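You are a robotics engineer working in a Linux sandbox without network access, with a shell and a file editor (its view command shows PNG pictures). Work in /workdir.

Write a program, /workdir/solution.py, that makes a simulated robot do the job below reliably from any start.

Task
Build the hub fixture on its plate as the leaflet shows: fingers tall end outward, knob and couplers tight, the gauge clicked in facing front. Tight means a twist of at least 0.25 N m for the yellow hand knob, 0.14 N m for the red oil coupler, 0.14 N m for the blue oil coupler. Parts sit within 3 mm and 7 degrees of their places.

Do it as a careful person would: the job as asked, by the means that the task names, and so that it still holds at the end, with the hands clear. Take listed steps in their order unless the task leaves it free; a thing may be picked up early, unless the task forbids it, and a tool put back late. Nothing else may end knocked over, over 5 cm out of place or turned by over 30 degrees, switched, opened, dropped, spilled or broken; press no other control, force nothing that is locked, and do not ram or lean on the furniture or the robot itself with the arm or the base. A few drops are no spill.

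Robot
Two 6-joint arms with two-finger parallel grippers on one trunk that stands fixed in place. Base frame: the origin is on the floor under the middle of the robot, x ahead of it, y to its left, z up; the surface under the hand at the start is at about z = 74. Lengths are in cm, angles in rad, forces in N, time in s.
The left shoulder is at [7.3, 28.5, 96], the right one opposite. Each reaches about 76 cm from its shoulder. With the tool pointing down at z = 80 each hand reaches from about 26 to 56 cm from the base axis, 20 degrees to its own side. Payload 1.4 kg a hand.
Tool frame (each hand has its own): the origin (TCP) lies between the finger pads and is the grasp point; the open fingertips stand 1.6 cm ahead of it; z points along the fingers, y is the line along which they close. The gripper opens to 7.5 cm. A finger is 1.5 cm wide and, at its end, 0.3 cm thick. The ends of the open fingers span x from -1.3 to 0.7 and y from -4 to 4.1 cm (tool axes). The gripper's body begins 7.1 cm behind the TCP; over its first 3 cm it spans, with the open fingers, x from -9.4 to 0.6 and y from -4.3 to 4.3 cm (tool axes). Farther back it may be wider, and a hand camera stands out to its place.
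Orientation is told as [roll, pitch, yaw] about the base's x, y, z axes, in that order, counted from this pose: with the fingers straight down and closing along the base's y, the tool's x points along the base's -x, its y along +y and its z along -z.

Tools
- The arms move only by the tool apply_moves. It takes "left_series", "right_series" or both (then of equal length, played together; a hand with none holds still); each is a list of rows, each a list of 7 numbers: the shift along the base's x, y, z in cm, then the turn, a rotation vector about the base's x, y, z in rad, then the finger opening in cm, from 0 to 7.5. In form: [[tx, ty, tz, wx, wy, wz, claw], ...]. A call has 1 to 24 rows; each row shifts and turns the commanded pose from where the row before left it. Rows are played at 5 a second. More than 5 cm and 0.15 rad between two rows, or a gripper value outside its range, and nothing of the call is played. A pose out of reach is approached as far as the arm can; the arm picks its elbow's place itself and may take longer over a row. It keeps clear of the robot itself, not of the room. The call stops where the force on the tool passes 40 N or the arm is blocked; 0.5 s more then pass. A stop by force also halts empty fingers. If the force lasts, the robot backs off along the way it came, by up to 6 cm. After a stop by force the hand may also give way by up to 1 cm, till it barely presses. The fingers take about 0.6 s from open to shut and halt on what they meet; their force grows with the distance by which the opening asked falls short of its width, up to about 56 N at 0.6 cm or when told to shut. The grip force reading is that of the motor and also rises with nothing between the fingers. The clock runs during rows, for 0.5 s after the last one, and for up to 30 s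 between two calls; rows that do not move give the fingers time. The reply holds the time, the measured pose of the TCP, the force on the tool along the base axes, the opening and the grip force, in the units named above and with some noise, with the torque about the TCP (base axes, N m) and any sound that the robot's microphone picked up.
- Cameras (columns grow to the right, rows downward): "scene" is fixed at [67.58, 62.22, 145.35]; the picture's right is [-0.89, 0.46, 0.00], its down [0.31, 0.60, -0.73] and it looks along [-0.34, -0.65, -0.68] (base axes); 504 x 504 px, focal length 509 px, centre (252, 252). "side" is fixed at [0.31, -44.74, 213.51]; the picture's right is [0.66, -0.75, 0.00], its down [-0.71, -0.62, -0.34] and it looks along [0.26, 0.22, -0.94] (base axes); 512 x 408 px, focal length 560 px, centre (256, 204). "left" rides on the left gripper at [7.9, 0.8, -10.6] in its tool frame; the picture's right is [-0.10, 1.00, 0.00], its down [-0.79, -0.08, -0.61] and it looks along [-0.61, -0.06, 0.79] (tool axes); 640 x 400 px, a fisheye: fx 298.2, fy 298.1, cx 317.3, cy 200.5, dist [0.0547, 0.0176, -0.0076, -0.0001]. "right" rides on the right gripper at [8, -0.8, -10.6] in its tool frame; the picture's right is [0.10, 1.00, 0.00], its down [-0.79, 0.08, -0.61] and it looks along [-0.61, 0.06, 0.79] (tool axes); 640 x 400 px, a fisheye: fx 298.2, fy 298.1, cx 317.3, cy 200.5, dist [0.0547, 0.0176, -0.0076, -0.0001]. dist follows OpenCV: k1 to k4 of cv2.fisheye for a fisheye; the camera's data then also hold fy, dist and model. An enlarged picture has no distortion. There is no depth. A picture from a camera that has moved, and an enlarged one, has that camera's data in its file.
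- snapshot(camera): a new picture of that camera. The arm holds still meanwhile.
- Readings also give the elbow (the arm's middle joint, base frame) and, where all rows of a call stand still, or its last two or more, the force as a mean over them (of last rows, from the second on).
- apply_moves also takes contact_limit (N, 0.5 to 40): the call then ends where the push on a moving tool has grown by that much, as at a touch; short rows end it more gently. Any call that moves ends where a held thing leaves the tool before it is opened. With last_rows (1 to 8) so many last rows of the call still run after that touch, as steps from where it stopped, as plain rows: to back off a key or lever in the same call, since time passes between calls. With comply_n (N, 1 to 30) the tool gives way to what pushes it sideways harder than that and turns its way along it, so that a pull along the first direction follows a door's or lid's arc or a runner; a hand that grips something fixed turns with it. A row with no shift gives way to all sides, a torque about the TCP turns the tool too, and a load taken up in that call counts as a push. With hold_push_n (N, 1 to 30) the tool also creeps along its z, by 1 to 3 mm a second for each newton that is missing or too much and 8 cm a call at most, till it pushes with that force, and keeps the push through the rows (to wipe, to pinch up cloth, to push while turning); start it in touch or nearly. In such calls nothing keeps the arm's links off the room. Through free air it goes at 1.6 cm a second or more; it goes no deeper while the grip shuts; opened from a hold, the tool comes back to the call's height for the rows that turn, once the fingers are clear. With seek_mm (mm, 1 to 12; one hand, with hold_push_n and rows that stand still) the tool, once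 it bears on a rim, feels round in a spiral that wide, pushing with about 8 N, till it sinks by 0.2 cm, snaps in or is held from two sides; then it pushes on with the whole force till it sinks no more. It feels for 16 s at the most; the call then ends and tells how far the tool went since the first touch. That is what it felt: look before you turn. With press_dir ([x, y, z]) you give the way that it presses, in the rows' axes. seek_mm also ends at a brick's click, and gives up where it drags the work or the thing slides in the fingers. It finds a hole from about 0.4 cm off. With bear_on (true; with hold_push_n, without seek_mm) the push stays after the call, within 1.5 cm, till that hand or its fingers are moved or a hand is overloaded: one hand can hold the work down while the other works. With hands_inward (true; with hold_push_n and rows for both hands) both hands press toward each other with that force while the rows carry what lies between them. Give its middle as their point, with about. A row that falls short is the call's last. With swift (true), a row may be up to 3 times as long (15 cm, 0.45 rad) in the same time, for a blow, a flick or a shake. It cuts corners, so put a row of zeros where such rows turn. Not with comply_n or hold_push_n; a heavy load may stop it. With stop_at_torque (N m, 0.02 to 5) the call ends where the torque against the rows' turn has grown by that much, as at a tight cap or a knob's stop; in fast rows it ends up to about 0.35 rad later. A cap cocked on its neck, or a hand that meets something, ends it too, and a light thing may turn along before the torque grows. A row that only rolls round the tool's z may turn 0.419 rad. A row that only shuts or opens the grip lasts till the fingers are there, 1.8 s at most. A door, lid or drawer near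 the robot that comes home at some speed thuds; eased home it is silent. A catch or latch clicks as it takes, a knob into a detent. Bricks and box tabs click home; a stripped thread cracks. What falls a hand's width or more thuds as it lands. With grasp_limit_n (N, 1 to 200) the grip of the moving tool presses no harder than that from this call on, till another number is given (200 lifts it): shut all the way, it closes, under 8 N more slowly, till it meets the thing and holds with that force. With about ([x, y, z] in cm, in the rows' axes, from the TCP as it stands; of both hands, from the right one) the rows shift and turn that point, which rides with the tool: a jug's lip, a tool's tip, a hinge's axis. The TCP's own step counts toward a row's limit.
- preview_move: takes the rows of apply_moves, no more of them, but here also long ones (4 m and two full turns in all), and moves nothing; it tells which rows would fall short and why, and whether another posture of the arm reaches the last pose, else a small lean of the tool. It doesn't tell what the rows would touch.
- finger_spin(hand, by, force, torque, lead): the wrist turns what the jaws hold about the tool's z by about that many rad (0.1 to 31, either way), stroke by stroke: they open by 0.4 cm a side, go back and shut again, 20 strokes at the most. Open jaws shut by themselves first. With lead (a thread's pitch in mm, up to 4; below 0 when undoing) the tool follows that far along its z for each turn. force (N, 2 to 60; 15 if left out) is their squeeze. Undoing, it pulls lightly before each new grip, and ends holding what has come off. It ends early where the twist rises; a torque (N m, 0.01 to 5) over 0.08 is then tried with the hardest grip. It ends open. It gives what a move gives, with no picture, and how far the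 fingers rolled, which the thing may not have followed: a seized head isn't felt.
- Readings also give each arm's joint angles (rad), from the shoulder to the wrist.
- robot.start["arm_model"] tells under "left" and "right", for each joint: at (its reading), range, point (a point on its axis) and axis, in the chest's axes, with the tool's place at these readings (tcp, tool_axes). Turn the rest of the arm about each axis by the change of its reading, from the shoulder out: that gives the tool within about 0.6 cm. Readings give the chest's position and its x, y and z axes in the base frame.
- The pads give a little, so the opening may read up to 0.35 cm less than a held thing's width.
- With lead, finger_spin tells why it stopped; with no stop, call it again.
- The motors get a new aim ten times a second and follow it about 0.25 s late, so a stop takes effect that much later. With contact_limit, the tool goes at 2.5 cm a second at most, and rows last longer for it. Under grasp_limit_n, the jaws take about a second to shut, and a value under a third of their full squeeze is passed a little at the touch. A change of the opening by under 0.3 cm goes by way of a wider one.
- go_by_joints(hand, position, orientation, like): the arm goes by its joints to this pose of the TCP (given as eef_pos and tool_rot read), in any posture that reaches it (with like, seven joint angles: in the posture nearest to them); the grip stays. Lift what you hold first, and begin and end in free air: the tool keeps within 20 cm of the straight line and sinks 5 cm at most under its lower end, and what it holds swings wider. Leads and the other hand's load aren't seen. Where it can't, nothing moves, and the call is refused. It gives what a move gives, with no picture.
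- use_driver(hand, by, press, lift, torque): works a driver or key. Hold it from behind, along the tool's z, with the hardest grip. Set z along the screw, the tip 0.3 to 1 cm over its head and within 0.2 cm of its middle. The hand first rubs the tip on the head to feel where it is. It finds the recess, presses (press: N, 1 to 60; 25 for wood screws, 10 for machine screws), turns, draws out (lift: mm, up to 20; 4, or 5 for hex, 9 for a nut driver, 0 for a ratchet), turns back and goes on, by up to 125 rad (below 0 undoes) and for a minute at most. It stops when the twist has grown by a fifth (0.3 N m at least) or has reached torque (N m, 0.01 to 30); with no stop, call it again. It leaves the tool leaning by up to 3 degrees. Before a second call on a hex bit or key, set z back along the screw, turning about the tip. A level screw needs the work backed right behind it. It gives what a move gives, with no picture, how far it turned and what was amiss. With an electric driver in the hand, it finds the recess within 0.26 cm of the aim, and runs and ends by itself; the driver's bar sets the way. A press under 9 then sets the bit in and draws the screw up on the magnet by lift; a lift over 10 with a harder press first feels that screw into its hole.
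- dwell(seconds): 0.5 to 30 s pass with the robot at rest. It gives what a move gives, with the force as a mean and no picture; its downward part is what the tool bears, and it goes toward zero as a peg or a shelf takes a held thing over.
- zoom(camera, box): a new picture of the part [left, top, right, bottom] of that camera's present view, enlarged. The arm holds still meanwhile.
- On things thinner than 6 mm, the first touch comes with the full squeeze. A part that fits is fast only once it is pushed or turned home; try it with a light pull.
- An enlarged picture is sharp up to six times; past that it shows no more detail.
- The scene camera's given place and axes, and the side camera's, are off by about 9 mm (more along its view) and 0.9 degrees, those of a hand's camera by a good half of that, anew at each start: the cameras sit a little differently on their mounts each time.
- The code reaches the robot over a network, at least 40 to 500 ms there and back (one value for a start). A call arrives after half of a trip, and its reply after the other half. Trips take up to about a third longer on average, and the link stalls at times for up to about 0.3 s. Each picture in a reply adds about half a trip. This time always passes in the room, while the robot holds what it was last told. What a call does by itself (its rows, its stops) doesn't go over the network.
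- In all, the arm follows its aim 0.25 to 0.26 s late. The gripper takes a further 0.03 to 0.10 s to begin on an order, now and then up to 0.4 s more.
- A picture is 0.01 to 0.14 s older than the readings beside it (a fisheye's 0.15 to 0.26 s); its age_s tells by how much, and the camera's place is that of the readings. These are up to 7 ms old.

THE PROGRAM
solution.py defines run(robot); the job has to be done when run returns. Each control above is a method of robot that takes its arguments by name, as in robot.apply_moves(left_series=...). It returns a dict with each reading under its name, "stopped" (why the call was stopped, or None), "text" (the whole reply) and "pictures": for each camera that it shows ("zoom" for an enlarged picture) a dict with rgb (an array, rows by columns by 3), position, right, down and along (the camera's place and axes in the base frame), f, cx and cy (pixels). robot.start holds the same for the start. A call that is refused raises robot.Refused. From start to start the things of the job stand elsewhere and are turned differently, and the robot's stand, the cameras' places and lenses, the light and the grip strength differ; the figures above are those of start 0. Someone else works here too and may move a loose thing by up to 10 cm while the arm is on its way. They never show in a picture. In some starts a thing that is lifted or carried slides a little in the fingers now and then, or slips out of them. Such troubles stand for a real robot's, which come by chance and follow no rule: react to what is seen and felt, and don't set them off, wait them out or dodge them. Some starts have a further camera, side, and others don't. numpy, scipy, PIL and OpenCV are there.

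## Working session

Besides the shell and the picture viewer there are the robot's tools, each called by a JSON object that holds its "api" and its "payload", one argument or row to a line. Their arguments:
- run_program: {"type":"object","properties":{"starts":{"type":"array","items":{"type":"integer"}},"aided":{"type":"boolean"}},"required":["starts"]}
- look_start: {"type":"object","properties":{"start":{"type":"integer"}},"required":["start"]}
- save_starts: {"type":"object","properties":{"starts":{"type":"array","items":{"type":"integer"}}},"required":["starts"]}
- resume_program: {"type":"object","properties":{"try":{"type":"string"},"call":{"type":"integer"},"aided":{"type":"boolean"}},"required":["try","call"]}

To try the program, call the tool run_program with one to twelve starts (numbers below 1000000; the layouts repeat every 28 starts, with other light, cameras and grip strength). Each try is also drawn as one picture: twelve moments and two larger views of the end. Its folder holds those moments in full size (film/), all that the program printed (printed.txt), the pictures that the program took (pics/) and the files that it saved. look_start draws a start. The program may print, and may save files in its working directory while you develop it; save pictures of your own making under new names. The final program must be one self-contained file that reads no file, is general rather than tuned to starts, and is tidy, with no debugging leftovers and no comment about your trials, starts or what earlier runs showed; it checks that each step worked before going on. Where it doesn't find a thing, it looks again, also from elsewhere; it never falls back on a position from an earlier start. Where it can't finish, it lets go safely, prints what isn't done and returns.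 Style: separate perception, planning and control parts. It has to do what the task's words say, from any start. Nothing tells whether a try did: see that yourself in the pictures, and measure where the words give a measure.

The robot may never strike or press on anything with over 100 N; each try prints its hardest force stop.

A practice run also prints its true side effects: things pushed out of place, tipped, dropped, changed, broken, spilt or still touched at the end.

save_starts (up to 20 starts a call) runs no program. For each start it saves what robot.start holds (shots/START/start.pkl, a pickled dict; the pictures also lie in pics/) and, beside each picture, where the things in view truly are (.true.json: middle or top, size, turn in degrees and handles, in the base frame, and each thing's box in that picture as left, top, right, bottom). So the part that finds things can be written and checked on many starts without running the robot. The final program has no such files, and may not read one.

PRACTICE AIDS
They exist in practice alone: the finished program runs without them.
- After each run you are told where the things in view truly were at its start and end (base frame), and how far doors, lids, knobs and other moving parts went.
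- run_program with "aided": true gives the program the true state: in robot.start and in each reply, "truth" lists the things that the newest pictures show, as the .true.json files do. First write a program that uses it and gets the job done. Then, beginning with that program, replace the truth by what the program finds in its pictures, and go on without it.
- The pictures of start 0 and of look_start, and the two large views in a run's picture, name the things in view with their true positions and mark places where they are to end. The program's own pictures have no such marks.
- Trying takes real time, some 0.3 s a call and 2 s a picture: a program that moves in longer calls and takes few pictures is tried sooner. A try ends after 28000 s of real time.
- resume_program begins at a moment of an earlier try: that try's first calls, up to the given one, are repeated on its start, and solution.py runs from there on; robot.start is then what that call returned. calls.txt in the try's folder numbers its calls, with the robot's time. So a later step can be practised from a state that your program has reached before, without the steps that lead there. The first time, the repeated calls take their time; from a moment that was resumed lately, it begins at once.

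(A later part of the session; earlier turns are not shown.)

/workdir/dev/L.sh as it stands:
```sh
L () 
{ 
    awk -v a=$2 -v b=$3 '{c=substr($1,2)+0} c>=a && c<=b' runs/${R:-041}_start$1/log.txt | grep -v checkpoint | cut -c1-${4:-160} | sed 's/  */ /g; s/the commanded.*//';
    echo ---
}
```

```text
truly, at the start (base frame, cm): steel dowel middle [36.3, 7.8, 75.4], turned -52.0 degrees; brass stop pin middle [45.0, 5.6, 75.8], turned -134.0 degrees; steel dowel middle [44.2, 25.5, 75.4], turned 163.0 degrees; brass stop pin middle [37.2, -15.4, 75.8], turned 72.0 degrees; grey fixture body middle [59.1, 16.8, 75.6], turned 58.0 degrees; rest finger middle [44.2, -16.3, 75.7], turned 23.0 degrees; rest finger middle [52.7, -20.5, 75.7], turned -35.0 degrees; rest finger middle [50.0, -27.4, 75.7], turned 39.0 degrees; rest finger middle [51.1, -39.8, 75.7], turned 9.0 degrees; rest finger middle [68.9, -24.7, 75.7], turned 23.0 degrees; rest finger middle [51.9, -32.7, 75.7], turned -20.0 degrees; rest finger middle [63.7, -32.8, 75.7], turned -29.0 degrees; rest finger middle [68.4, -37.2, 75.7], turned 40.0 degrees; red spring middle [73.5, 27.9, 75.1], turned -145.0 degrees; slotted collet middle [37.9, -0.8, 75.7], turned -100.0 degrees; black spreader cone middle [38.9, 15.5, 75.2], turned 174.0 degrees
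truly, at the end (base frame, cm): steel dowel middle [62.3, -5.6, 76.6], turned 167.0 degrees; brass stop pin middle [45.0, 5.6, 75.8], turned -134.0 degrees; brass stop pin middle [37.2, -15.4, 75.8], turned 72.0 degrees; grey fixture body middle [57.5, -1.0, 78.4], turned 91.0 degrees; rest finger middle [44.2, -16.3, 75.7], turned 23.0 degrees; rest finger middle [52.7, -20.5, 75.7], turned -35.0 degrees; rest finger middle [50.0, -27.4, 75.7], turned 39.0 degrees; rest finger middle [51.1, -39.8, 75.7], turned 9.0 degrees; rest finger middle [68.9, -24.7, 75.7], turned 23.0 degrees; rest finger middle [51.9, -32.7, 75.7], turned -20.0 degrees; rest finger middle [63.7, -32.8, 75.7], turned -29.0 degrees; rest finger middle [68.4, -37.2, 75.7], turned 40.0 degrees; red spring middle [73.5, 27.9, 75.1], turned -145.0 degrees; slotted collet middle [37.9, -0.8, 75.7], turned -100.0 degrees; black spreader cone middle [38.9, 15.5, 75.2], turned 174.0 degrees; yellow hand knob middle [55.9, 35.0, 74.9], turned -146.0 degrees
dowel: DROP
dowel: no way is found to bring a dowel to its place
dowel: no way is found to bring a dowel to its place
dowel: no way is found to bring a dowel to its place
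giving up on the dowel
body: the body is not where it was
body: a pose is out of the left arm's reach
body: a pose is out of the left arm's reach
body: the body does not go in
body: the body does not sit in its place
body: no way is found to bring a body to its place
body: no way is found to bring a body to its place
body: no way is found to bring a body to its place
giving up on the body
giving up on the body
not done: 1 x dowel, 1 x body, 8 x finger, 2 x pin, 1 x spring, 1 x collet, 1 x cone, 1 x knob, 1 x red coupler, 1 x blue coupler, 1 x gauge

start 161: the program ran to its end; ended at 2659 s after 1042 calls; force stops 0; side effects: none; picture: runs/054_start161/film.png
truly, at the start (base frame, cm): steel dowel middle [44.5, 22.9, 75.4], turned -80.0 degrees; brass stop pin middle [45.9, -1.7, 75.8], turned 136.0 degrees; steel dowel middle [71.1, -6.7, 75.4], turned 25.0 degrees; brass stop pin middle [46.2, 27.4, 75.8], turned -51.0 degrees; grey fixture body middle [63.0, 29.5, 75.6], turned 90.0 degrees; rest finger middle [43.3, -5.3, 75.7], turned -17.0 degrees; rest finger middle [48.6, -22.0, 75.7], turned -38.0 degrees; rest finger middle [52.2, -16.2, 75.7], turned -4.0 degrees; rest finger middle [52.2, -26.9, 75.7], turned -6.0 degrees; rest finger middle [59.2, -13.6, 75.7], turned 29.0 degrees; rest finger middle [48.6, -9.9, 75.7], turned 10.0 degrees; rest finger middle [61.4, -20.7, 75.7], turned -1.0 degrees; rest finger middle [61.9, -31.9, 75.7], turned -27.0 degrees; red spring middle [68.7, 6.3, 75.1], turned -4.0 degrees; slotted collet middle [46.1, 15.4, 75.7], turned -90.0 degrees; black spreader cone middle [51.9, 36.1, 75.2], turned -59.0 degrees
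truly, at the end (base frame, cm): steel dowel middle [59.6, 3.9, 76.0], turned -56.0 degrees; brass stop pin middle [52.4, 6.9, 78.5], turned 69.0 degrees; steel dowel middle [55.4, 14.1, 76.0], turned 101.0 degrees; brass stop pin middle [62.6, 11.1, 78.5], turned -97.0 degrees; grey fixture body middle [57.5, 9.0, 77.6], turned 90.0 degrees; rest finger middle [53.0, 9.0, 78.3], turned 180.0 degrees; rest finger middle [57.5, 4.5, 78.3], turned -90.0 degrees; rest finger middle [60.7, 12.2, 78.3], turned 45.0 degrees; rest finger middle [60.8, 5.7, 78.3], turned -45.0 degrees; rest finger middle [54.3, 5.8, 78.3], turned -135.0 degrees; rest finger middle [57.5, 13.6, 78.3], turned 90.0 degrees; rest finger middle [62.0, 9.0, 78.3], turned 0.0 degrees; rest finger middle [54.3, 12.2, 78.3], turned 135.0 degrees; red spring middle [57.5, 9.0, 79.5], turned -112.0 degrees; slotted collet middle [57.5, 9.0, 80.1], turned -90.0 degrees; black spreader cone middle [57.5, 9.0, 81.9], turned 108.0 degrees
dowel: DROP
dowel: DROP
finger: DROP
finger: DROP
pin: DROP
pin: no way is found to bring a pin to its place
cone: DROP
knob tightened to 1.00 N m
the knob holds, but the pictures do not show it fully home
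red coupler tightened to 1.00 N m
the red coupler holds, but the pictures do not show it fully home
blue coupler tightened to 1.00 N m
the blue coupler holds, but the pictures do not show it fully home
the fixture is built

start 162: the program ran to its end; ended at 2040 s after 914 calls; force stops 0; side effects: none; picture: runs/054_start162/film.png
truly, at the start (base frame, cm): steel dowel middle [25.9, 8.3, 75.4], turned 84.0 degrees; brass stop pin middle [20.4, -21.5, 75.8], turned 63.0 degrees; steel dowel middle [57.5, -29.6, 75.4], turned 179.0 degrees; brass stop pin middle [47.5, -43.9, 75.8], turned 3.0 degrees; grey fixture body middle [42.0, -4.0, 75.6], turned -4.0 degrees; rest finger middle [28.1, -32.2, 75.7], turned 2.0 degrees; rest finger middle [32.5, -46.2, 75.7], turned -27.0 degrees; rest finger middle [35.6, -53.5, 75.7], turned -10.0 degrees; rest finger middle [40.6, -49.3, 75.7], turned 23.0 degrees; rest finger middle [52.6, -39.0, 75.7], turned 3.0 degrees; rest finger middle [39.9, -41.6, 75.7], turned 34.0 degrees; rest finger middle [55.4, -45.5, 75.7], turned 12.0 degrees; rest finger middle [52.3, -53.8, 75.7], turned -26.0 degrees; red spring middle [30.8, -17.1, 75.1], turned 108.0 degrees; slotted collet middle [29.1, 3.1, 75.7], turned -105.0 degrees; black spreader cone middle [33.7, 11.0, 75.2], turned 52.0 degrees
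truly, at the end (base frame, cm): steel dowel middle [40.4, -15.9, 76.0], turned 11.0 degrees; brass stop pin middle [37.4, -23.1, 78.5], turned 81.0 degrees; brass stop pin middle [47.6, -18.9, 78.5], turned -58.0 degrees; grey fixture body middle [42.5, -21.0, 77.6], turned -90.0 degrees; rest finger middle [47.1, -21.0, 78.3], turned 0.0 degrees; rest finger middle [38.0, -21.0, 78.3], turned -180.0 degrees; rest finger middle [45.7, -17.7, 78.3], turned 45.0 degrees; rest finger middle [45.8, -24.3, 78.3], turned -45.0 degrees; rest finger middle [42.5, -16.5, 78.3], turned 90.0 degrees; rest finger middle [42.5, -25.5, 78.3], turned -90.0 degrees; rest finger middle [39.3, -17.8, 78.3], turned 135.0 degrees; rest finger middle [39.3, -24.2, 78.3], turned -135.0 degrees; red spring middle [42.5, -21.0, 79.5], turned 100.0 degrees; slotted collet middle [42.5, -21.0, 80.1], turned -147.0 degrees; black spreader cone middle [42.5, -21.0, 81.9], turned 7.0 degrees; yellow hand knob middle [42.5, -21.0, 84.9], turned -165.0 degrees
dowel: DROP
dowel: no way is found to bring a dowel to its place
dowel: no way is found to bring a dowel to its place
dowel: the fingers do not get round the dowel
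finger: DROP
finger: DROP
finger: the fingers do not get round the finger
finger: the fingers do not get round the finger
finger: the fingers do not get round the finger
finger: the fingers do not get round the finger
pin: DROP
spring: DROP
collet: the collet is not where it was
collet: DROP
knob: DROP
knob tightened to 1.00 N m
the knob holds, but the pictures do not show it fully home
red coupler: DROP
red coupler tightened to 1.00 N m
the red coupler holds, but the pictures do not show it fully home
blue coupler tightened to 1.00 N m
the blue coupler holds, but the pictures do not show it fully home
the fixture is built

start 164: the program ran to its end; ended at 2330 s after 1044 calls; force stops 0; side effects: none; picture: runs/054_start164/film.png
truly, at the start (base frame, cm): steel dowel middle [34.7, 16.2, 75.4], turned 124.0 degrees; brass stop pin middle [56.8, -30.2, 75.8], turned 170.0 degrees; steel dowel middle [65.4, -25.9, 75.4], turned -60.0 degrees; brass stop pin middle [64.9, -11.7, 75.8], turned 165.0 degrees; grey fixture body middle [61.0, 11.0, 75.6], turned 11.0 degrees; rest finger middle [36.9, -16.8, 75.7], turned -18.0 degrees; rest finger middle [43.9, -30.9, 75.7], turned 26.0 degrees; rest finger middle [48.9, -33.5, 75.7], turned -12.0 degrees; rest finger middle [50.4, -40.8, 75.7], turned -35.0 degrees; rest finger middle [51.8, -27.1, 75.7], turned 37.0 degrees; rest finger middle [64.1, -30.8, 75.7], turned 19.0 degrees; rest finger middle [64.4, -41.1, 75.7], turned 38.0 degrees; rest finger middle [48.7, -46.7, 75.7], turned 22.0 degrees; red spring middle [51.6, 22.9, 75.1], turned 126.0 degrees; slotted collet middle [32.9, 8.2, 75.7], turned -177.0 degrees; black spreader cone middle [40.1, 6.2, 75.2], turned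 -62.0 degrees
truly, at the end (base frame, cm): steel dowel middle [50.4, -0.9, 76.0], turned -11.0 degrees; brass stop pin middle [47.4, -8.1, 78.5], turned 74.0 degrees; steel dowel middle [54.6, -11.1, 76.0], turned -46.0 degrees; brass stop pin middle [57.5, -3.9, 78.5], turned 180.0 degrees; grey fixture body middle [52.4, -6.0, 77.6], turned -90.0 degrees; rest finger middle [52.4, -10.7, 78.3], turned -90.0 degrees; rest finger middle [55.7, -2.8, 78.3], turned 45.0 degrees; rest finger middle [57.1, -5.9, 78.3], turned 0.0 degrees; rest finger middle [55.7, -9.2, 78.3], turned -45.0 degrees; rest finger middle [52.5, -1.4, 78.3], turned 91.0 degrees; rest finger middle [49.2, -2.8, 78.3], turned 135.0 degrees; rest finger middle [47.9, -6.0, 78.3], turned 179.0 degrees; rest finger middle [49.2, -9.3, 78.3], turned -135.0 degrees; red spring middle [52.5, -6.0, 79.5], turned -66.0 degrees; slotted collet middle [52.4, -6.0, 80.1], turned 151.0 degrees; black spreader cone middle [52.4, -6.0, 81.9], turned -79.0 degrees
dowel: DROP
finger: DROP
finger: DROP
finger: no way is found to bring a finger to its place
pin: DROP
pin: no way is found to bring a pin to its place
spring: DROP
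knob: the knob is not where it was
knob: DROP
knob tightened to 1.00 N m
the knob holds, but the pictures do not show it fully home
red coupler tightened to 1.00 N m
the red coupler holds, but the pictures do not show it fully home
blue coupler tightened to 1.00 N m
the blue coupler holds, but the pictures do not show it fully home
the fixture is built

start 165: the program ran to its end; ended at 2561 s after 1203 calls; force stops 0; side effects: none; picture: runs/054_start165/film.png
truly, at the start (base frame, cm): steel dowel middle [33.1, -24.0, 75.4], turned -72.0 degrees; brass stop pin middle [41.8, -13.3, 74.7], turned 87.0 degrees; steel dowel middle [32.9, 16.5, 75.4], turned 94.0 degrees; brass stop pin middle [51.5, -27.1, 75.8], turned -12.0 degrees; grey fixture body middle [51.8, 13.7, 75.6], turned 29.0 degrees; rest finger middle [57.2, -25.0, 75.7], turned -26.0 degrees; rest finger middle [47.8, -34.8, 75.7], turned -20.0 degrees; rest finger middle [61.3, -43.1, 75.7], turned 5.0 degrees; rest finger middle [61.2, -46.3, 75.7], turned -17.0 degrees; rest finger middle [46.2, -27.3, 75.7], turned -7.0 degrees; rest finger middle [63.0, -33.5, 75.7], turned 15.0 degrees; rest finger middle [57.7, -33.3, 75.7], turned 6.0 degrees; rest finger middle [47.1, -44.4, 75.7], turned -15.0 degrees; red spring middle [42.7, -5.0, 75.1], turned 127.0 degrees; slotted collet middle [62.2, 34.7, 75.7], turned 123.0 degrees; black spreader cone middle [36.8, 8.9, 75.2], turned -150.0 degrees
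truly, at the end (base frame, cm): steel dowel middle [54.6, -11.1, 76.0], turned -72.0 degrees; brass stop pin middle [47.4, -8.1, 78.5], turned 97.0 degrees; steel dowel middle [50.4, -0.9, 76.0], turned 57.0 degrees; brass stop pin middle [57.5, -3.9, 78.5], turned 34.0 degrees; grey fixture body middle [52.5, -6.0, 77.6], turned 90.0 degrees; rest finger middle [52.5, -10.6, 78.3], turned -90.0 degrees; rest finger middle [55.7, -2.7, 78.3], turned 45.0 degrees; rest finger middle [49.2, -2.8, 78.3], turned 135.0 degrees; rest finger middle [49.2, -9.3, 78.3], turned -135.0 degrees; rest finger middle [57.0, -6.0, 78.3], turned 0.0 degrees; rest finger middle [47.9, -6.0, 78.3], turned -180.0 degrees; rest finger middle [55.7, -9.2, 78.3], turned -45.0 degrees; rest finger middle [52.5, -1.5, 78.3], turned 90.0 degrees; red spring middle [52.5, -6.0, 79.5], turned 151.0 degrees; slotted collet middle [52.5, -6.0, 80.1], turned 26.0 degrees; black spreader cone middle [52.5, -6.0, 81.9], turned -146.0 degrees
dowel: DROP
dowel: no way is found to bring a dowel to its place
finger: DROP
finger: DROP
pin: DROP
pin: no way is found to bring a pin to its place
pin: no way is found to bring a pin to its place
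pin: the fingers do not get round the pin
pin: the fingers do not get round the pin
pin: the fingers do not get round the pin
pin: the fingers do not get round the pin
spring: the fingers do not get round the spring
spring: the fingers do not get round the spring
collet: DROP
collet: the collet is not where it was
cone: DROP
knob: DROP
knob tightened to 1.00 N m
the knob holds, but the pictures do not show it fully home
red coupler: DROP
red coupler tightened to 1.00 N m
the red coupler holds, but the pictures do not show it fully home
blue coupler tightened to 1.00 N m
the blue coupler holds, but the pictures do not show it fully home
the fixture is built

start 141: the program ran to its end; ended at 2980 s after 1159 calls; force stops 0; side effects: none; picture: runs/054_start141/film.png
truly, at the start (base frame, cm): steel dowel middle [20.8, -3.5, 75.4], turned -152.0 degrees; brass stop pin middle [32.6, -14.7, 75.8], turned 115.0 degrees; steel dowel middle [30.5, 11.3, 75.4], turned -81.0 degrees; brass stop pin middle [39.7, -35.3, 75.8], turned 21.0 degrees; grey fixture body middle [48.8, 5.1, 75.6], turned 118.0 degrees; rest finger middle [38.8, -39.0, 75.7], turned 28.0 degrees; rest finger middle [33.8, -37.4, 75.7], turned 9.0 degrees; rest finger middle [37.7, -48.3, 75.7], turned -37.0 degrees; rest finger middle [43.9, -57.7, 75.7], turned 12.0 degrees; rest finger middle [44.3, -34.3, 75.7], turned 27.0 degrees; rest finger middle [38.5, -43.5, 75.7], turned -5.0 degrees; rest finger middle [46.5, -46.4, 75.7], turned 8.0 degrees; rest finger middle [57.4, -54.0, 75.7], turned 36.0 degrees; red spring middle [32.2, -20.2, 75.1], turned 140.0 degrees; slotted collet middle [31.1, 18.5, 75.7], turned -128.0 degrees; black spreader cone middle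 [31.0, -0.7, 75.2], turned 158.0 degrees
truly, at the end (base frame, cm): steel dowel middle [44.6, -21.1, 76.0], turned -152.0 degrees; brass stop pin middle [32.6, -14.7, 75.8], turned 115.0 degrees; steel dowel middle [40.4, -10.9, 76.0], turned -100.0 degrees; brass stop pin middle [46.8, -17.6, 78.2], turned -103.0 degrees; grey fixture body middle [42.5, -16.0, 77.6], turned 90.0 degrees; rest finger middle [39.2, -12.7, 78.3], turned 135.0 degrees; rest finger middle [45.8, -19.3, 78.3], turned -45.0 degrees; rest finger middle [47.1, -16.0, 78.3], turned 0.0 degrees; rest finger middle [42.5, -11.3, 78.3], turned 89.0 degrees; rest finger middle [37.9, -15.9, 78.3], turned 179.0 degrees; rest finger middle [45.7, -12.7, 78.3], turned 44.0 degrees; rest finger middle [42.4, -20.5, 78.3], turned -90.0 degrees; rest finger middle [39.3, -19.2, 78.3], turned -136.0 degrees; red spring middle [42.5, -15.9, 79.5], turned 128.0 degrees; slotted collet middle [42.5, -16.0, 80.1], turned 174.0 degrees; black spreader cone middle [42.5, -16.0, 81.9], turned 119.0 degrees
dowel: DROP
dowel: the dowel is not between the pads
dowel: the dowel is not where it was
finger: DROP
finger: the fingers do not get round the finger
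finger: the fingers do not get round the finger
finger: the fingers do not get round the finger
finger: DROP
pin: DROP
pin: no way is found to bring a pin to its place
pin: no way is found to bring a pin to its place
pin: no way is found to bring a pin to its place
giving up on the pin
spring: DROP
collet: DROP
cone: DROP
knob: DROP
knob tightened to 1.00 N m
the knob holds, but the pictures do not show it fully home
red coupler: DROP
red coupler: no way is found to bring a red coupler to its place
red coupler: no way is found to bring a red coupler to its place
red coupler: no way is found to bring a red coupler to its place
giving up on the red coupler
blue coupler: DROP
blue coupler tightened to 1.00 N m
the blue coupler holds, but the pictures do not show it fully home
not done: 2 x pin, 1 x red coupler
```

```bash
cd /workdir; python dev/sum.py 054 2>&1 | cut -c1-1500 | head -120
```

```text
054_start141  |82 dowR0:dv |99 dowR8: <109 DROP>vvvvEEEEEE |224 dowR20hhh~111_>: <230 dowel is not between pads> |231 dowR20hhh~111_>:C <235 dowel is not where it was>EEEE |331 dowR1h~111_>:E |354 dowR51h~11_>:E |379 dowR0:dv |398 bodR24:ddv |420 finR0:dstdsv |444 finR0:dsv |463 finR0:dstdsv |485 finR0:dstdsv |514 finR16: <524 DROP>E |536 finR24:dsv |557 finR0:dstdsv |582 finR46>: |600 finR24:dstdsv |625 finR35h>: |627 finR29h>: <631 fingers do not get round fin> |632 finR24hh>: <637 fingers do not get round fin> |638 finR8h>: <642 fingers do not get round fin> |643 finR0X>:E |665 finR24: <675 DROP>v |680 pinR16: <691 DROP>E <704 no way is found to bring a p>EE <724 no way is found to bring a p>EE <742 no way is found to bring a p>EE <761 GIVEN UP pin> |761 sprR16^: <771 DROP>v |776 colR24: (thud) <788 DROP>E |801 colR0:dds*3v |829 conR0^: (thud) <839 DROP>E |852 conR0^:dv |869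 knoL0>: <883 DROP>E |896 knoL40hh~90_>:E |917 knoL27~43_>:E |939 knoR8:dscdscdcvvvv |984 redR0: <994 DROP>E <1007 no way is found to bring a r>E <1018 no way is found to bring a r>E <1029 no way is found to bring a r>E <1041 GIVEN UP red coupler> |1041 bluR0: <1051 DROP>E |1064 bluR10h~92_>:E |1086 bluR51~7_>:E |1109 bluR0:dcvvvv |1137 gauR0:d (snap)sv
054_start145  |78 dowR24:dsv |96 dowL16:dvv |116 bodL32:ddv |137 finR0>: <147 DROP>E |159 finR0>: |173 finL35h:dvv |193 finR35h:dsvv |214 finR0>: |229 finL35h:dvvvv <253 does not sit in its place> |254 finL55hh>:C |259 finL55hh>:E |283 finL35hh:dstdsv |305 finR0>: |321 finL20:dssssv |344 finR8>: <355 DROP>E |368 finR32:dstdsv |393 finR24>: |408 finL24: <417 is not in hand as it should > <418 while putting aside:  1 : he>E |430 finL24:dv |448 finR0>: |464 finR24:dsv |486 finR24h>: <490 fingers do not get round fin> |491 finR29hh>: <498 fingers do not get round fin> |499 finR46X>:E |520 finR24:ds*7vvvvvvvvv |577 pinL38: (thud) <589 DROP>E |601 pinL38:dsv |619 pinR50>: |636 pinL24:dsv |656 sprL29^: (thud) <666 DROP> <779 missing ['spring']>E <875 no spring is to be found>E <972 no spring is to be found>E <1070 no spring is to be found> <1071 GIVEN UP spring> |1071 colL32: <1082 DROP>E |1094 colL40~90_>:E |1115 colL51~11_>:E |1136 colL32:dddsv |1159 conL32^:dv |1176 knoL29:dcvvvv |1206 redR0: <1218 DROP>E |1232 redL40h_>:E |1255 redL35:dcdcdc <1293  2 : arm was blocked> <1297 while putting aside:  6 : ar> <1298  6 : force on tool passed it> <1300  6 : arm was blocked> <1301  4 : force on tool passed it>E |1333 redR8:dcvvvv |1361 bluR16: <1371 DROP>E <1383 no way is found to bring a b>E <1394 no way is found to bring a b>E <1405 no way is found to bring a b>E <1415 GIVEN UP blue coupler> |1415 gauR29:ds (snap)sv
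054_start146  |80 dowR0: <90 DROP>vvvvE |109 dowR24:dv |126 dowR28: <130 fingers do not get round dow> |131 dowR34: <135 fingers do not get round dow> |136 dowR20: <140 fingers do not get round dow> |141 dowR34: <145 fingers do not get round dow> |146 dowR20: <150 fingers do not get round dow> |151 dowR28hhh: <155 fingers do not get round dow> |156 dowR34: <160 fingers do not get round dow> |161 dowR20:dsv |180 bodR16:ddv |201 finR0:dv |218 finR0: <229 DROP>E |243 finR0:dstdsv |268 finR0:dsv |286 finR0: (thud) <296 DROP>vvvvE |315 finL10hh~112_>:E |336 finR0:dsv |355 finR0:dstdv |377 finR8:dstdv |400 finR12~112_>: <408 fingers do not get round fin> |409 finR12h~112_>:E |432 finR35hh~13_>:E |452 finR0>:E |472 finR24:dsssv |492 finL39hhh~13_>:E |513 finL24>:E |533 finR24:ds*3vvvvvvvvvv |572 pinR16:dv |590 pinR0^:C |595 pinR0^:C |599 pinR20>: |613 pinL16:dv |633 sprR0^: <644 DROP>E |656 sprR0^:dstdv |677 colR29:dddv |699 conR8^: <708 DROP>E |724 conL44~102_>:E |747 conR34~10_>:E |770 conR0^:dv |787 knoL24: (thud) <798 DROP>E |810 knoL40hh~90_>:E |832 knoR34h~22_>:E |856 knoR0:dcvvvv |883 redR0:dcvvvv |910 bluR0:dcvvvv |937 gauR0: <947 DROP>E |960 gauR0:d (snap)sv
054_start149 EE |99 dowR24: (thud) <111 DROP>E |123 dowR38:CE <128 dowel is not where it was>EEEE |212 dowR29: <219  9 : force on tool passed it> <223 while putting aside:  3 : ar> <224  6 : force on tool passed it> <+226  5 : force on tool passed it> <228  4 : force on tool passed it> <229  5 : force on tool passed it> <+230  7 : force on tool passed it> <232  5 : force on tool passed it> <233  6 : force on tool passed it> <235  3 : force on tool passed it> <+236  4 : force on tool passed it> <238  5 : force on tool passed it> <239  8 : force on tool passed it> <240  5 : force on tool passed it> <241  10 : force on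 tool passed i> <+242  5 : force on tool passed it> <+244  4 : force on tool passed it> <+246  6 : force on tool passed it> <248  7 : force on tool passed it> <249  7 : arm was blocked > <250  6 : force on tool passed it> <+251  5 : force on tool passed it> <253  7 : force on tool passed it> <255  4 : arm was blocked > <256  5 : force on tool passed it>E |279 dowR29:dsv |297 dowR13hhh~111_>:E <317 no way is found to bring a d>E <327 no way is found to bring a d>E <337 no way is found to bring a d>E <347 GIVEN UP dowel> |347 bodL35>: |362 bodR35: <373 DROP>EEE <579 missing ['body']>E |589 bodR35:ddv |610 finR32h:dvv |631 finR32h: <639  8 : held thing left tool>E <740 missing ['finger']> |740 finR32h:dsvv |760 finR26^~9: <764 fingers do not get round fin> |765 finR35h^~3: <775 DROP>vvvvEE <835 no way is found to bring a t>EEEEEE <887 no way is found to bring a t>EEEE
054_start153  |81 pinR50>: |96 dowR42: (thud) <106 DROP>EEE |192 dowL42: <200  6 : force on tool passed it> <202 while putting aside:  7 : fo> <203  3 : force on tool passed it> <204  7 : force on tool passed it> <+205  8 : force on tool passed it> <+207  9 : force on tool passed it> <+209  10 : force on tool passed i> <212  2 : force on tool passed it> <213  5 : force on tool passed it> <+214  4 : force on tool passed it> <216  5 : force on tool passed it> <217  9 : force on tool passed it> <218  5 : force on tool passed it>EEEE |300 dowL42: <310  6 : force on tool passed it> <312 while putting aside:  6 : fo> <313  4 : force on tool passed it> <+++314  6 : force on tool passed it> <+++318  7 : force on tool passed it> <++322  8 : force on tool passed it> <+325  9 : force on tool passed it> <326 GIVEN UP dowel> |326 bodL32:dsdsv |349 finR0>: |365 finL35h^~3:dvv |385 finR0>: |400 finL31^~12:dsvv |422 finR16>: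 |437 finL35h^~3:dsssvv |460 finR16>: <471 DROP>E |483 finL28^~3:dsv |506 finR55:C |512 finR16>: |526 finL31^~12:dsv |548 finR38>: <560 DROP>E |572 finR29>: |586 finL24:dv |605 finR35>: |620 finR35: |623 finR35h:dv |642 finR42>: |656 finL24: <667  9 : held thing left tool>E |679 finR6hh~112_>:E |703 finR49hh~7_>: <711 fingers do not get round fin> |712 finR49hh~7_>: <719 fingers do not get round fin> |720 finR37hhh~7_>: <733  1 : held thing left tool>E |745 finR49hh~7_>:E |768 finR0>: |782 finL24:dvvvvvvvvv |809 pinL42:dsv |830 pinL24:dv |847 sprL32^: <857 DROP>vvvvEE <89
054_start155  |90 dowR8:dsv |109 dowR8:dsv |129 bodL24>: |132 bodL24>: |146 bodR16:ddv |167 finR16:dsv |185 finR16:dstdsv |207 finR16:ds*5sssvvvvE <263 does not sit in its place> |264 finR32h:dstdv |285 finR8:dsv |304 finR24: <316 DROP>vvvv |329 finR0: <339 DROP>vvvv |353 finR0h:dv |371 finR32>: |386 finR0:dstdv |408 finR32>: |427 finR24:ds*3v |455 finR50>: |472 finR24:ds*5vvvvvvvvv |523 pinR29^:ds*4v |553 pinR16: <562 DROP>E |574 pinR1hh~111_>:E |595 pinR11hh~111_>:E <616 no way is found to bring a p>E |626 pinR34~90_>:C <630 pin is not where it was>E |640 pinR55h~7_>: <647 fingers do not get round pin> |648 pinR55h~7_>: <655 fingers do not get round pin> |656 pinR55~7_>: <663 fingers do not get round pin> |664 pinR58hhh~3_>: <671 fingers do not get round pin> |672 pinR58hh~3_>: <679 fingers do not get round pin> |680 pinR55h~7_>: <687 fingers do not get round pin> |688 pinR40hhh_>:E |712 pinR16:dstdv |734 sprR16^: (thud) <748 DROP>vvvvEE |776 sprR0^:dsv |794 colR16: <803 DROP>E |815 colR16:dds*4dddstddv |865 conR24^: (thud) <875 DROP>E |887 conL40h~90_>: <897 cone is not between pads> |898 conR40hh~90_>:CE |909 conL40hh~90_>:E |934 conL52_>: <941 cone is not in hand as it sh> <945 while putting aside: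 cone is>E <959 no way is found to bring a c>E |969 conL49_>:E |990 conR16^:dv |1008 knoL38>: <1019 DROP>E |1031 knoR40hh~90_>:E <1056 no way is found to bring a k>E |1066 knoL37~43_>:E |1087 knoR16:dcvvvv |1118 redR0: <1128 DROP>E <1141 no way is found to bring a r>E |1152 red
054_start156 E |92 dowR0:dsv |110 dowR29:dv |129 bodR35:ddv |149 finR8:dv |166 finR8: <175 DROP>E |187 finR8:dsv |205 finR8:dstdv |226 finR0:dstdv |250 finR24:ds*3vv |284 finR32>: <293  5 : held thing left tool>E |305 finR35>: |322 finR10: <331 DROP>E |344 finR10:dsvv |367 finR32>: |382 finR24:dv |405 finR0h>: |420 finR24:dsvvvvvvvvv |450 pinR16: (thud) <462 DROP>E <475 no way is found to bring a p>EE |495 pinL0hh~90_>: <502  5 : held thing left tool>E |514 pinR13hhh~111_>:E |538 pinL0hh~90_>:E <559 no way is found to bring a p>EE |603 pinL53~3_>:E |629 pinL0>: |643 pinR16:dv |662 pinR49~7_>:E |687 pinR16:dv |704 sprR29^: |706 sprR38^: |708 sprR35hh^: <715 fingers do not get round spr> |716 sprR16hhhh:dstdv |740 colR8: <750 DROP> (thud, thud)EEE <952 missing ['collet']>EE <1130 no collet is to be found>EEE <1316 no collet is to be found>EEEEEEE <1523 no collet is to be found> <1524 GIVEN UP collet> |1524 conR0:dv |1541 knoR29: (thud) <1552 DROP>E |1566 knoL40hh~90_>:E |1592 knoR24h~22_>:E |1618 knoR0:dcvvvv |1646 redR0:dscvvvv |1675 bluR0:dcv |1700 gauR8: <1712 DROP>EE |1734 gauR8:d (snap)sv
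054_start159  |77 dowR35: <87 DROP>vvvvE <104 no way is found to bring a d>EE |180 dowL0>: |195 dowR35:dddsv <227 no way is found to bring a d>E <295 no way is found to bring a d>EE <371 GIVEN UP dowel> |371 bodL42:CE <382 body is not where it was>EEE |428 bodL42:dsdssssdsdssss <470 a pose is out of left arm's >E |487 bodL42:ddssssdsdssss <526 a pose is out of left arm's >E |543 bodL46:ddsssdsdssssds*4 <599 body does not go in>E |616 bodR50:dsdsssvvvvE <654 body does not sit in its pla> <655 no way is found to bring a b>E <725 no way is found to bring a b>E <795 no way is found to bring a b>E <865 GIVEN UP body>
054_start161  |82 sprL42>: <95 DROP>E |108 dowL38^: <119 DROP>v |125 dowR55>:C |130 dowR55>: |144 dowL24:dv |162 bodL32:dsdsv |185 finL35hh^~3: <196 DROP>vvvvEEEEE |258 finL13hhh~112_>:E |283 finR29>: |298 finL35h:dvv |320 finR16>: |335 finL31^~12: <346 DROP>vvvvE |366 finL54~13_>:E |388 finL34h^~12:dssssv |411 finR8>: |426 finL35h:dvv |451 finR24>: |467 finL12^~6:dsv |487 finR0>: |502 finL31^~12:dssvv |527 finR32>: |543 finL24:dv |565 finR38: |569 finR29>: |584 finR35:dv |602 finL35hh~13_>:E |626 finL24:dvvvvvvvvv |652 pinL42:dsv |675 pinL24: <685 DROP>E |697 pinL8hhh~66_>:E <717 no way is found to bring a p>E |728 pinL53~3_>:E |752 pinL24:ds*3dv |782 sprL51h~11_>:E |804 sprL32^:dv |822 colL32:ddsdsv |848 conL32^: <858 DROP>E |870 conL40h~90_>:E |893 conL52~10_>:E |914 conL32^:dsv |932 knoL35:dscvvvv |966 redR24:dcvvvv |993 bluR35:dcvvvv |1019 gauR46:ds (snap)sv
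054_start162  |83 dowR0: <93 DROP>vvvvE <112 no way is found to bring a d>EEE |191 dowR2h~111_>:E |214 dowR16:dv <234 no way is found to bring a d>E |245 dowR51h~11_>: <252 fingers do not get round dow> |253 dowR51h~11_>:E |276 dowR0:dv |293 bodR0:ddv |314 finR0: <324 DROP>E |336 finR0:dstdv |357 finR0:dv |375 finR0:dstdv |396 finR8:dsv |415 finR8: <424 DROP>E |436 finR8:dv |454 finR24>: |468 finR0:dv |487 finR24>: |502 finR24:dv |520 finR22hh~112_>:E |540 finR12~112_>: <547 fingers do not get round fin> |548 finR12h~112_>: <555 fingers do not get round fin> |556 finR12h~112_>:E |581 finR49hh~7_>: <588 fingers do not get round fin> |589 finR49hh~7_>: <596 fingers do not get round fin> |597 finR37hhh~7_>:E |618 finR0>:E |640 finR24:dvvvvvvvvv |666 pinR16:dv |683 pinR0^: <693 DROP>v |698 sprR0^: <708 DROP>v |712 colR0:C <716 collet is not where it was>E |727 colR0: <737 DROP>v |742 conR16^:dv |760 knoL0>: <770 DROP>E |782 knoR38:dscvvvv |814 redR0: <824 DROP>E |836 redR0:dcvvvv |863 bluR0:dcvvvv |892 gauR0:d (snap)sv
054_start164 E |88 dowR24: (thud) <98 DROP>E |111 dowR38:dv |129 dowL50h~6_>:E |153 dowL29:dv |170 bodL35: |172 bodL42:ddsv |195 finR32h:dvv |215 finR32h:dstdsvv |239 finR25^~6:dsv |257 finR29^~3: (thud) <267 DROP>vvvvE |285 finR32h^~3: <295 DROP>vvvvE |313 finL35hh_>: <316 no way is found to bring a t>EEEEE |384 finL37hhh~7_>:E |407 finL0>: |421 finL38:dstdv |448 finR10:ds*3vv |482 finR38>: |497 finL24:dv |515 finR8>: |531 finR24:ds*3dv |561 finR55>: |577 finL29:dsvvvvvvvvvv |609 pinR24>: |624 pinL42: <637 DROP>E |649 pinR42>: |664 pinL42:dsv |687 pinL2hhh~90_>: |689 pinL2hhh~90_>:E <709 no way is found to bring a p>E |719 pinL56hh_>:E |745 pinL29:dv |763 sprL35^: <772 DROP>E |784 sprL40hhh_>:E |808 sprL35^:dv |826 colR29:dddv |849 conR29^:dv |866 knoL38:C <871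 knob is not where it was>E |881 knoL38: <891 DROP>EEE |912 knoL54~43_>:E |937 knoL38:dcvvvv |965 redR0:dscvvvv |995 bluR16:dscvvvv |1022 gauR24:d (snap)sv
054_start165 E |95 dowR24: <105 DROP>vvvvEEE |197 dowR24:dsv <215 no way is found to bring a d>EE |294 dowR29:dv |311 bodL35:dsdv |338 finR32h: <348 DROP>E |360 finR32h:dsvv |380 finR32h:dstdsvv |404 finR25^~6:dsv |423 finR38>: |438 finL35:dsv |461 finR24h>: |476 finR0: <485 DROP>E |497 finR10:dstdsv |521 finR32>: |536 finL24:dssv |558 finR35>: |573 finR24:ds*7v |626 finR35>: |641 finL29:dstdvvvvvvvvvvv |681 pinR8>: |698 pinL38:dsv |721 pinR13hhh~111_>: <732 DROP>E <744 no way is found to bring a p>E <754 no way is found to bring a p>E |764 pinR53~3_>: <773 fingers do not get round pin> |774 pinR53h~3_>: <782 fingers do not get round pin> |783 pinR56h_>: <791 fingers do not get round pin> |792 pinR49~7_>: <800 fingers do not get round pin> |801 pinR56hh_>:E |827 pinR16:dsv |845 sprR35^: <852 fingers do not get round spr> |853 sprR35^: <860 fingers do not get round spr> |861 sprR29hhhh:dv |880 colL35: <893 DROP>vvvvEE |926 colL45h~53_>:E <949 collet is not where it was>E |959 colL35:ddsdsv |985 conR29^: <996 DROP>v |1001 knoL35: <1012 DROP>E |1024 knoL40hh~90_>:E |1047 knoL27~43_>:E |1068 knoL35:dcvvvv |1100 redR0: <1111 DROP>E |1123 redR0:dcvvvv |1151 bluR16:dscvvvv |1178 gauR24:ds (snap)svv
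```

```bash
cd /workdir; source dev/L.sh; R=054; L 153 96 235 260 | grep -v checkpoint | head -70
```

```text
[96] == plan dowel 1.92 right 3.00 tilt 42.00 0 up 0.00 roll 0.00 direct [37.282 10.561 74. ] 0.07
[98] other 0.76936805 0.7849151 0.04
[98] refind dowel 0.76936805 [-0.035 0.256 0.13 ] 0.00
[100] at grasp [ 0.023 -0.052 -0.031] [-0.04 -0.017 0.009]
[101] gripped dowel 1.07 26.80
[103] held 0.90 87 86 [-0.013 -0.002 -0.017] [-0.032 0.269 0.079] 1.07
[104] DROP dowel 0.30 [-15.414 1.514 11.853]
[105] heard: thud
[106] !! DROP
[144] examine dowel 3 0.46 0.25 (array([ 59.62 , -19.893, 73.057]), array([-0.203, 0.053, 0.978]), 'settled', False) guess [ 58.116 -19.55 75.4 ] [-0. -0. 1.]
[144] truth []
[158] examine dowel 3 0.48 0.45 (array([ 60.417, -20.175, 74.559]), array([-0.862, 0.228, 0.452]), 'settled', False) guess [ 58.88 -21.901 75.4 ] [-0. -0. 1.]
[158] truth []
[191] moving [ 0.016 -0.049 -0.145]
[192] examine dowel 3 0.54 0.65 (array([57.412, 9.107, 77.136]), array([-0. , -0.009, 1. ]), 'settled', True) guess [57.945 9.776 76.6 ] [-1. -0. 0.]
[192] truth []
[192] missing []
[192] == plan dowel 2.02 left 3.00 tilt 42.00 0 up 0.00 roll 0.00 direct [57.412 9.107 76. ] 0.00
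[195] moving [-0.101 0.041 -0.071]
[198] at grasp [-0.096 0.149 -0.117] [0.174 0.525 0.243]
[199] gripped dowel 0.98 34.10
[200] stopped: apply_moves stopped in row 6 (left hand): the force on the tool passed its limit at 54 N (the readings are from after the stop); 
[200] !! stopped in row 6 (left hand): the force on the tool passed its limit at 54 N (the readings are from after the stop); 
[202] stopped: apply_moves stopped in row 7 (left hand): the force on the tool passed its limit at 52 N (the readings are from after the stop); 
[202] !! while putting aside: stopped in row 7 (left hand): the force on the tool passed its limit at 52 N (the readings are from after the stop); 
[203] stopped: apply_moves stopped in row 3 (left hand): the force on the tool passed its limit at 54 N (the readings are from after the stop); 
[203] !! stopped in row 3 (left hand): the force on the tool passed its limit at 54 N (the readings are from after the stop); 
[204] stopped: apply_moves stopped in row 7 (left hand): the force on the tool passed its limit at 49 N (the readings are from after the stop); 
[204] !! stopped in row 7 (left hand): the force on the tool passed its limit at 49 N (the readings are from after the stop); 
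[205] stopped: apply_moves stopped in row 8 (left hand): the force on the tool passed its limit at 46 N (the readings are from after the stop); 
[205] !! stopped in row 8 (left hand): the force on the tool passed its limit at 46 N (the readings are from after the stop); 
[206] stopped: apply_moves stopped in row 8 (left hand): the force on the tool passed its limit at 45 N (the readings are from after the stop); 
[206] !! stopped in row 8 (left hand): the force on the tool passed its limit at 45 N (the readings are from after the stop); 
[207] stopped: apply_moves stopped in row 9 (left hand): the force on the tool passed its limit at 50 N (the readings are from after the stop); 
[207] !! stopped in row 9 (left hand): the force on the tool passed its limit at 50 N (the readings are from after the stop); 
[208] stopped: apply_moves stopped in row 9 (left hand): the force on the tool passed its limit at 51 N (the readings are from after the stop); 
[208] !! stopped in row 9 (left hand): the force on the tool passed its limit at 51 N (the readings are from after the stop); 
[209] stopped: apply_moves stopped in row 10 (left hand): the force on the tool passed its limit at 49 N (the readings are from after the stop); 
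[209] !! stopped in row 10 (left hand): the force on the tool passed its limit at 49 N (the readings are from after the stop); 
[210] stopped: apply_moves stopped in row 10 (left hand): the force on the tool passed its limit at 48 N (the readings are from after the stop); 
[210] !! stopped in row 10 (left hand): the force on the tool passed its limit at 48 N (the readings are from after the stop); 
[211] resume [ 0.001 -0.127 -0.067 0.141 0.003 0.013]
[212] stopped: apply_moves stopped in row 2 (left hand): the force on the tool passed its limit at 52 N (the readings are from after the stop); 
[212] !! stopped in row 2 (left hand): the force on the tool passed its limit at 52 N (the readings are from after the stop); 
[213] stopped: apply_moves stopped in row 5 (left hand): the force on the tool passed its limit at 40 N (the readings are from after the stop); 
[213] !! stopped in row 5 (left hand): the force on the tool passed its limit at 40 N (the readings are from after the stop); 
[214] stopped: apply_moves stopped in row 4 (left hand): the force on the tool passed its limit at 45 N (the readings are from after the stop); 
[214] !! stopped in row 4 (left hand): the force on the tool passed its limit at 45 N (the readings are from after the stop); 
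[215] stopped: apply_moves stopped in row 4 (left hand): the force on the tool passed its limit at 42 N (the readings are from after the stop); 
[215] !! stopped in row 4 (left hand): the force on the tool passed its limit at 42 N (the readings are from after the stop); 
[216] stopped: apply_moves stopped in row 5 (left hand): the force on the tool passed its limit at 48 N (the readings are from after the stop); 
[216] !! stopped in row 5 (left hand): the force on the tool passed its limit at 48 N (the readings are from after the stop); 
[217] stopped: apply_moves stopped in row 9 (left hand): the force on the tool passed its limit at 42 N (the readings are from after the stop); 
[217] !! stopped in row 9 (left hand): the force on the tool passed its limit at 42 N (the readings are from after the stop); 
[218] stopped: apply_moves stopped in row 5 (left hand): the force on the tool passed its limit at 40 N (the readings are from after the stop); 
[218] !! stopped in row 5 (left hand): the force on the tool passed its limit at 40 N (the readings are from after the stop); 
[225] resume [ 0.005 0.041 -0.079 0.045 -0.045 0.011]
---
```

```bash
cd /workdir; source dev/L.sh; R=054; L 149 70 226 260 | grep -v checkpoint | head -70
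```

```text
[75] examine cone 3 0.92 0.89 (array([43.247, 11.492, 74.932]), array([-0.009, 0.005, 1. ]), 'settled', True) guess [43.298 11.526 75.2 ] [ 0. 0. -1.]
[75] truth [{'name': 'black spreader cone', 'centre': [43.2, 11.4, 75.2], 'yaw': -162.0, 'tilt': 0, 'foot_top_z': [74.0, 76.4]}]
[99] missing []
[99] == plan dowel 1.18 right 3.00 tilt 24.00 0 up 0.00 roll 0.00 direct [47.916 -5.947 74. ] 0.16
[101] other 0.77423173 0.75650114 0.02
[101] refind dowel 0.77423173 [-0.275 -0.441 -0.086] 0.00
[103] at grasp [0.106 0.117 0.227] [0.091 0.102 0.163]
[104] at grasp [-0.145 0.007 -0.229] [ 0.085 0.213 -0.122]
[105] at grasp [-0.034 -0.023 -0.024] [-0.175 0.093 0.108]
[106] gripped dowel 1.06 26.20
[108] held 0.96 83 83 [ 0.015 0.009 -0.021] [ 0.019 0.226 -0.023] 1.06
[109] DROP dowel 0.30 [-7.579 3.773 11.659]
[110] heard: thud
[111] !! DROP
[123] examine dowel 3 0.91 0.88 (array([47.116, -6.526, 74.513]), array([-1. , -0.02 , 0.007]), 'settled', True) guess [47.028 -6.458 74.6 ] [-1. -0. 0.]
[123] truth [{'name': 'steel dowel', 'centre': [47.1, -6.5, 74.6], 'yaw': 111.0, 'tilt': 90, 'foot_top_z': [73.8, 75.4]}]
[123] missing []
[123] == plan dowel 1.60 right 3.00 tilt 38.00 0 up 0.00 roll 0.00 direct [ 64.708 -49.622 74. ] 0.01
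[126] other 0.37254485 0.4139364 89.99
[128] other 0.21428575 0.74528664 90.00
[128] confirm dowel 0.74528664 [ 4.623 -1.235 0.599 -2.102 0.239 2.102]
[128] examine dowel 0 0.00 0.00 None guess [ 67.967 -50.543 74.6 ] [-1. -0. -0.]
[128] truth []
[128] !! the dowel is not where it was
[146] moving [-0.125 0.086 -0.021]
[161] examine dowel 0 0.00 0.00 None guess [ 76.273 -46.377 74.6 ] [-1. 0. 0.]
[161] truth []
[198] examine dowel 3 0.42 0.51 (array([ 51.262, -23.7 , 76.566]), array([-1. , -0. , -0.027]), 'settled', False) guess [ 51.265 -23.563 76.6 ] [-1. -0. 0.]
[198] truth [{'name': 'steel dowel', 'centre': [48.4, -23.6, 75.4], 'yaw': 32.0, 'tilt': 0, 'foot_top_z': [74.0, 76.8]}]
[205] examine dowel 3 0.23 0.24 (array([60.644, 1.552, 76.652]), array([-0.36 , 0.39 , 0.848]), 'settled', False) guess [61.2 -0.102 76.6 ] [-1. -0. -0.]
[205] truth []
[212] examine dowel 3 0.58 0.69 (array([ 57.695, -10.855, 77.212]), array([0.002, 0. , 1. ]), 'settled', True) guess [ 58.089 -10.481 76.6 ] [-1. 0. 0.]
[212] truth []
[212] missing []
[212] == plan dowel 1.13 right 3.00 tilt 29.00 0 up 0.00 roll 0.00 direct [ 57.695 -10.855 76. ] 0.00
[216] at grasp [0.114 0.018 0.244] [ 0.104 -0.463 0.176]
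[217] at grasp [-0.119 -0.062 -0.147] [-0.192 0.583 0.084]
[218] gripped dowel 0.98 34.00
[219] stopped: apply_moves stopped in row 9 (right hand): the force on the tool passed its limit at 48 N (the readings are from after the stop); 
[219] !! stopped in row 9 (right hand): the force on the tool passed its limit at 48 N (the readings are from after the stop); 
[221] resume [ 0.001 -0.168 -0.065 0.137 -0.001 -0.006]
[222] held 0.83 42 77 [ 0.024 0.055 -0.111] [ 0.018 -0.234 -0.027] 0.98
[223] stopped: apply_moves stopped in row 3 (right hand): the arm was blocked (hand on something outside); 
[223] !! while putting aside: stopped in row 3 (right hand): the arm was blocked (hand on something outside); 
[224] stopped: apply_moves stopped in row 6 (right hand): the force on the tool passed its limit at 40 N (the readings are from after the stop); 
[224] !! stopped in row 6 (right hand): the force on the tool passed its limit at 40 N (the readings are from after the stop); 
[225] resume [-0.006 -0.13 -0.013 0.072 -0.013 0.015]
[226] stopped: apply_moves stopped in row 5 (right hand): the force on the tool passed its limit at 43 N (the readings are from after the stop); 
[226] !! stopped in row 5 (right hand): the force on the tool passed its limit at 43 N (the readings are from after the stop); 
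---
```

```bash
cd /workdir; source dev/L.sh; R=054; for a in "141 689 706" "141 992 1008" "145 1369 1384" "149 773 836" "153 855 900" "159 85 105"; do echo "#### $a"; L $a 250 | grep -E "DROP|examine|truth|!!|missing"; done; grep -n "pin" runs/054_start149/log.txt | grep -E "examine|!!|DROP|plan" | cut -c1-250 | tail -14
```

```text
#### 141 689 706
[689] DROP pin 0.80 [ 3.806 -0.768 8.391]
[691] !! DROP
[704] examine pin 3 0.76 0.65 (array([ 46.753, -17.495, 78.222]), array([-0.986, -0.161, 0.034]), 'settled', False) guess [ 46.639 -17.365 78.296] [-1. -0. 0.001]
[704] truth [{'name': 'brass stop pin', 'centre': [46.8, -17.6, 78.2], 'yaw': -103.0, 'tilt': 90, 'foot_top_z': [77.2, 79.2]}]
[704] missing []
[704] !! no way is found to bring a pin to its place
#### 141 992 1008
[992] DROP red coupler 1.00 [ -5.675 -14.844 5.774]
[994] !! DROP
[1007] examine red coupler 3 0.79 0.66 (array([ 32.522, -20.333, 75.294]), array([-0.968, -0.251, 0.017]), 'settled', False) guess [ 32.571 -20.309 75.222] [-0.999 -0. -0.034]
[1007] truth []
[1007] missing []
[1007] !! no way is found to bring a red coupler to its place
#### 145 1369 1384
[1369] DROP blue coupler 1.00 [ 0.158 -14.382 6.595]
[1371] !! DROP
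[1383] examine blue coupler 3 0.70 0.73 (array([55.87 , -3.76 , 77.493]), array([-0.988, 0.153, 0.019]), 'settled', False) guess [55.963 -3.73 77.222] [-0.999 -0. -0.034]
[1383] truth []
[1383] missing []
[1383] !! no way is found to bring a blue coupler to its place
#### 149 773 836
[773] DROP finger 1.00 [ 3.079 -3.255 4.842]
[775] !! DROP
[792] examine finger 3 0.77 0.86 (array([ 61.883, -13.213, 78.066]), array([ 0.003, -1. , 0. ]), 'settled', True) guess [ 60.765 -14.187 78.3 ] [0. 0. 1.]
[792] truth [{'name': 'rest finger', 'centre': [62.1, -10.9, 78.3], 'yaw': 0.0, 'tilt': 0, 'foot_top_z': [76.6, 80.0]}, {'name': 'rest finger', 'centre': [60.8, -7.7, 78.3], 'yaw': 45.0, 'tilt': 0, 'foot_top_z': [76.6, 80.0]}, {'name': 'rest finger
[835] examine finger 3 0.80 0.87 (array([ 55.848, -36.621, 75.348]), array([-1. , 0.002, 0.003]), 'settled', True) guess [ 55.707 -36.676 75.551] [-1. -0.001 0. ]
[835] truth [{'name': 'rest finger', 'centre': [54.7, -29.2, 75.7], 'yaw': 13.0, 'tilt': 0, 'foot_top_z': [74.0, 77.4]}, {'name': 'rest finger', 'centre': [55.4, -38.0, 75.7], 'yaw': 11.0, 'tilt': 0, 'foot_top_z': [74.0, 77.4]}, {'name': 'rest fing
[835] missing []
[835] !! no way is found to bring a finger to its place
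#### 153 855 900
[855] DROP spring 0.90 [ 0.422 0.159 16.204]
[857] !! DROP
[874] examine spring 3 0.27 0.53 (array([57.41 , 8.953, 78.851]), array([-0.468, 0.663, 0.584]), 'settled', False) guess [57.592 9.278 79.5 ] [0. 0. 1.]
[874] truth []
[890] examine spring 3 0.78 0.71 (array([59.738, 42.065, 74.565]), array([-0.976, -0.217, 0.013]), 'settled', False) guess [59.443 42.092 74.85 ] [-1. 0. 0.]
[890] truth [{'name': 'red spring', 'centre': [59.6, 42.0, 74.9], 'yaw': 167.0, 'tilt': 90, 'foot_top_z': [73.7, 76.1]}]
[890] missing []
[890] !! no way is found to bring a spring to its place
[900] examine spring 3 0.78 0.68 (array([59.769, 41.975, 74.549]), array([-0.989, -0.15 , 0.009]), 'settled', False) guess [59.507 41.839 74.85 ] [-1. 0. 0.]
[900] truth [{'name': 'red spring', 'centre': [59.6, 42.0, 74.9], 'yaw': 167.0, 'tilt': 90, 'foot_top_z': [73.7, 76.1]}]
[900] missing []
[900] !! no way is found to bring a spring to its place
#### 159 85 105
[85] DROP dowel 0.90 [ 2.128 -5.52 6.172]
[87] !! DROP
[103] examine dowel 3 0.65 0.79 (array([60.198, -4.945, 76.553]), array([-0.997, -0.081, 0.019]), 'settled', True) guess [59.69 -5.938 76. ] [0. 0. 1.]
[103] truth [{'name': 'steel dowel', 'centre': [60.0, -5.2, 76.6], 'yaw': -20.0, 'tilt': 89, 'foot_top_z': [75.7, 77.4]}]
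[104] missing []
[104] !! no way is found to bring a dowel to its place
547:[1042] examine pin 3 0.89 0.78 (array([ 52.792, -14.39 ,  78.03 ]), array([-0.998,  0.057, -0.017]), 'settled', True) guess [ 52.678 -14.317  78.295] [-1.  0. -0.]
551:[1042] == plan pin 4.00 left 3.19 tilt 29.00 0.85 up 0.00 roll 0.00 relay [ 53.128 -16.209  78.295] 90.00
562:[1068] examine pin 3 0.86 0.71 (array([39.069,  6.278, 74.447]), array([-0.999,  0.021,  0.042]), 'settled', True) guess [37.977  5.23  75.85 ] [0. 0. 1.]
565:[1068] == plan pin 4.78 right 3.19 tilt 24.00 0 up 0.00 roll 0.00 relay [ 59.556 -45.275  74.   ] 0.09
575:[1084] == plan pin 4.44 left 3.19 tilt 55.00 0.60 up 0.00 roll 0.00 direct [37.412  0.799 74.   ] 0.00
595:[1107] == plan pin 5.61 left 3.19 tilt 44.00 1.00 up 0.00 roll 0.00 relay [37.854  4.883 74.695] 90.00
602:[1128] examine pin 3 0.87 0.76 (array([39.551,  7.927, 74.441]), array([-0.97 , -0.24 ,  0.028]), 'settled', False) guess [39.506  8.161 74.696] [-1. -0.  0.]
606:[1128] !! no way is found to bring a pin to its place
607:[1138] examine pin 3 0.87 0.75 (array([39.537,  7.934, 74.45 ]), array([-0.929,  0.369,  0.035]), 'settled', False) guess [39.399  8.106 74.695] [-1. -0.  0.]
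611:[1138] !! no way is found to bring a pin to its place
612:[1148] examine pin 3 0.87 0.75 (array([39.548,  7.925, 74.448]), array([-0.987,  0.159,  0.031]), 'settled', False) guess [39.348  8.146 74.695] [-1.  0.  0.]
616:[1148] !! no way is found to bring a pin to its place
617:[1158] examine pin 3 0.88 0.76 (array([39.552,  7.93 , 74.444]), array([-0.93 ,  0.365,  0.035]), 'settled', False) guess [39.334  8.163 74.695] [-1.  0.  0.]
620:[1158] !! GIVEN UP pin
```

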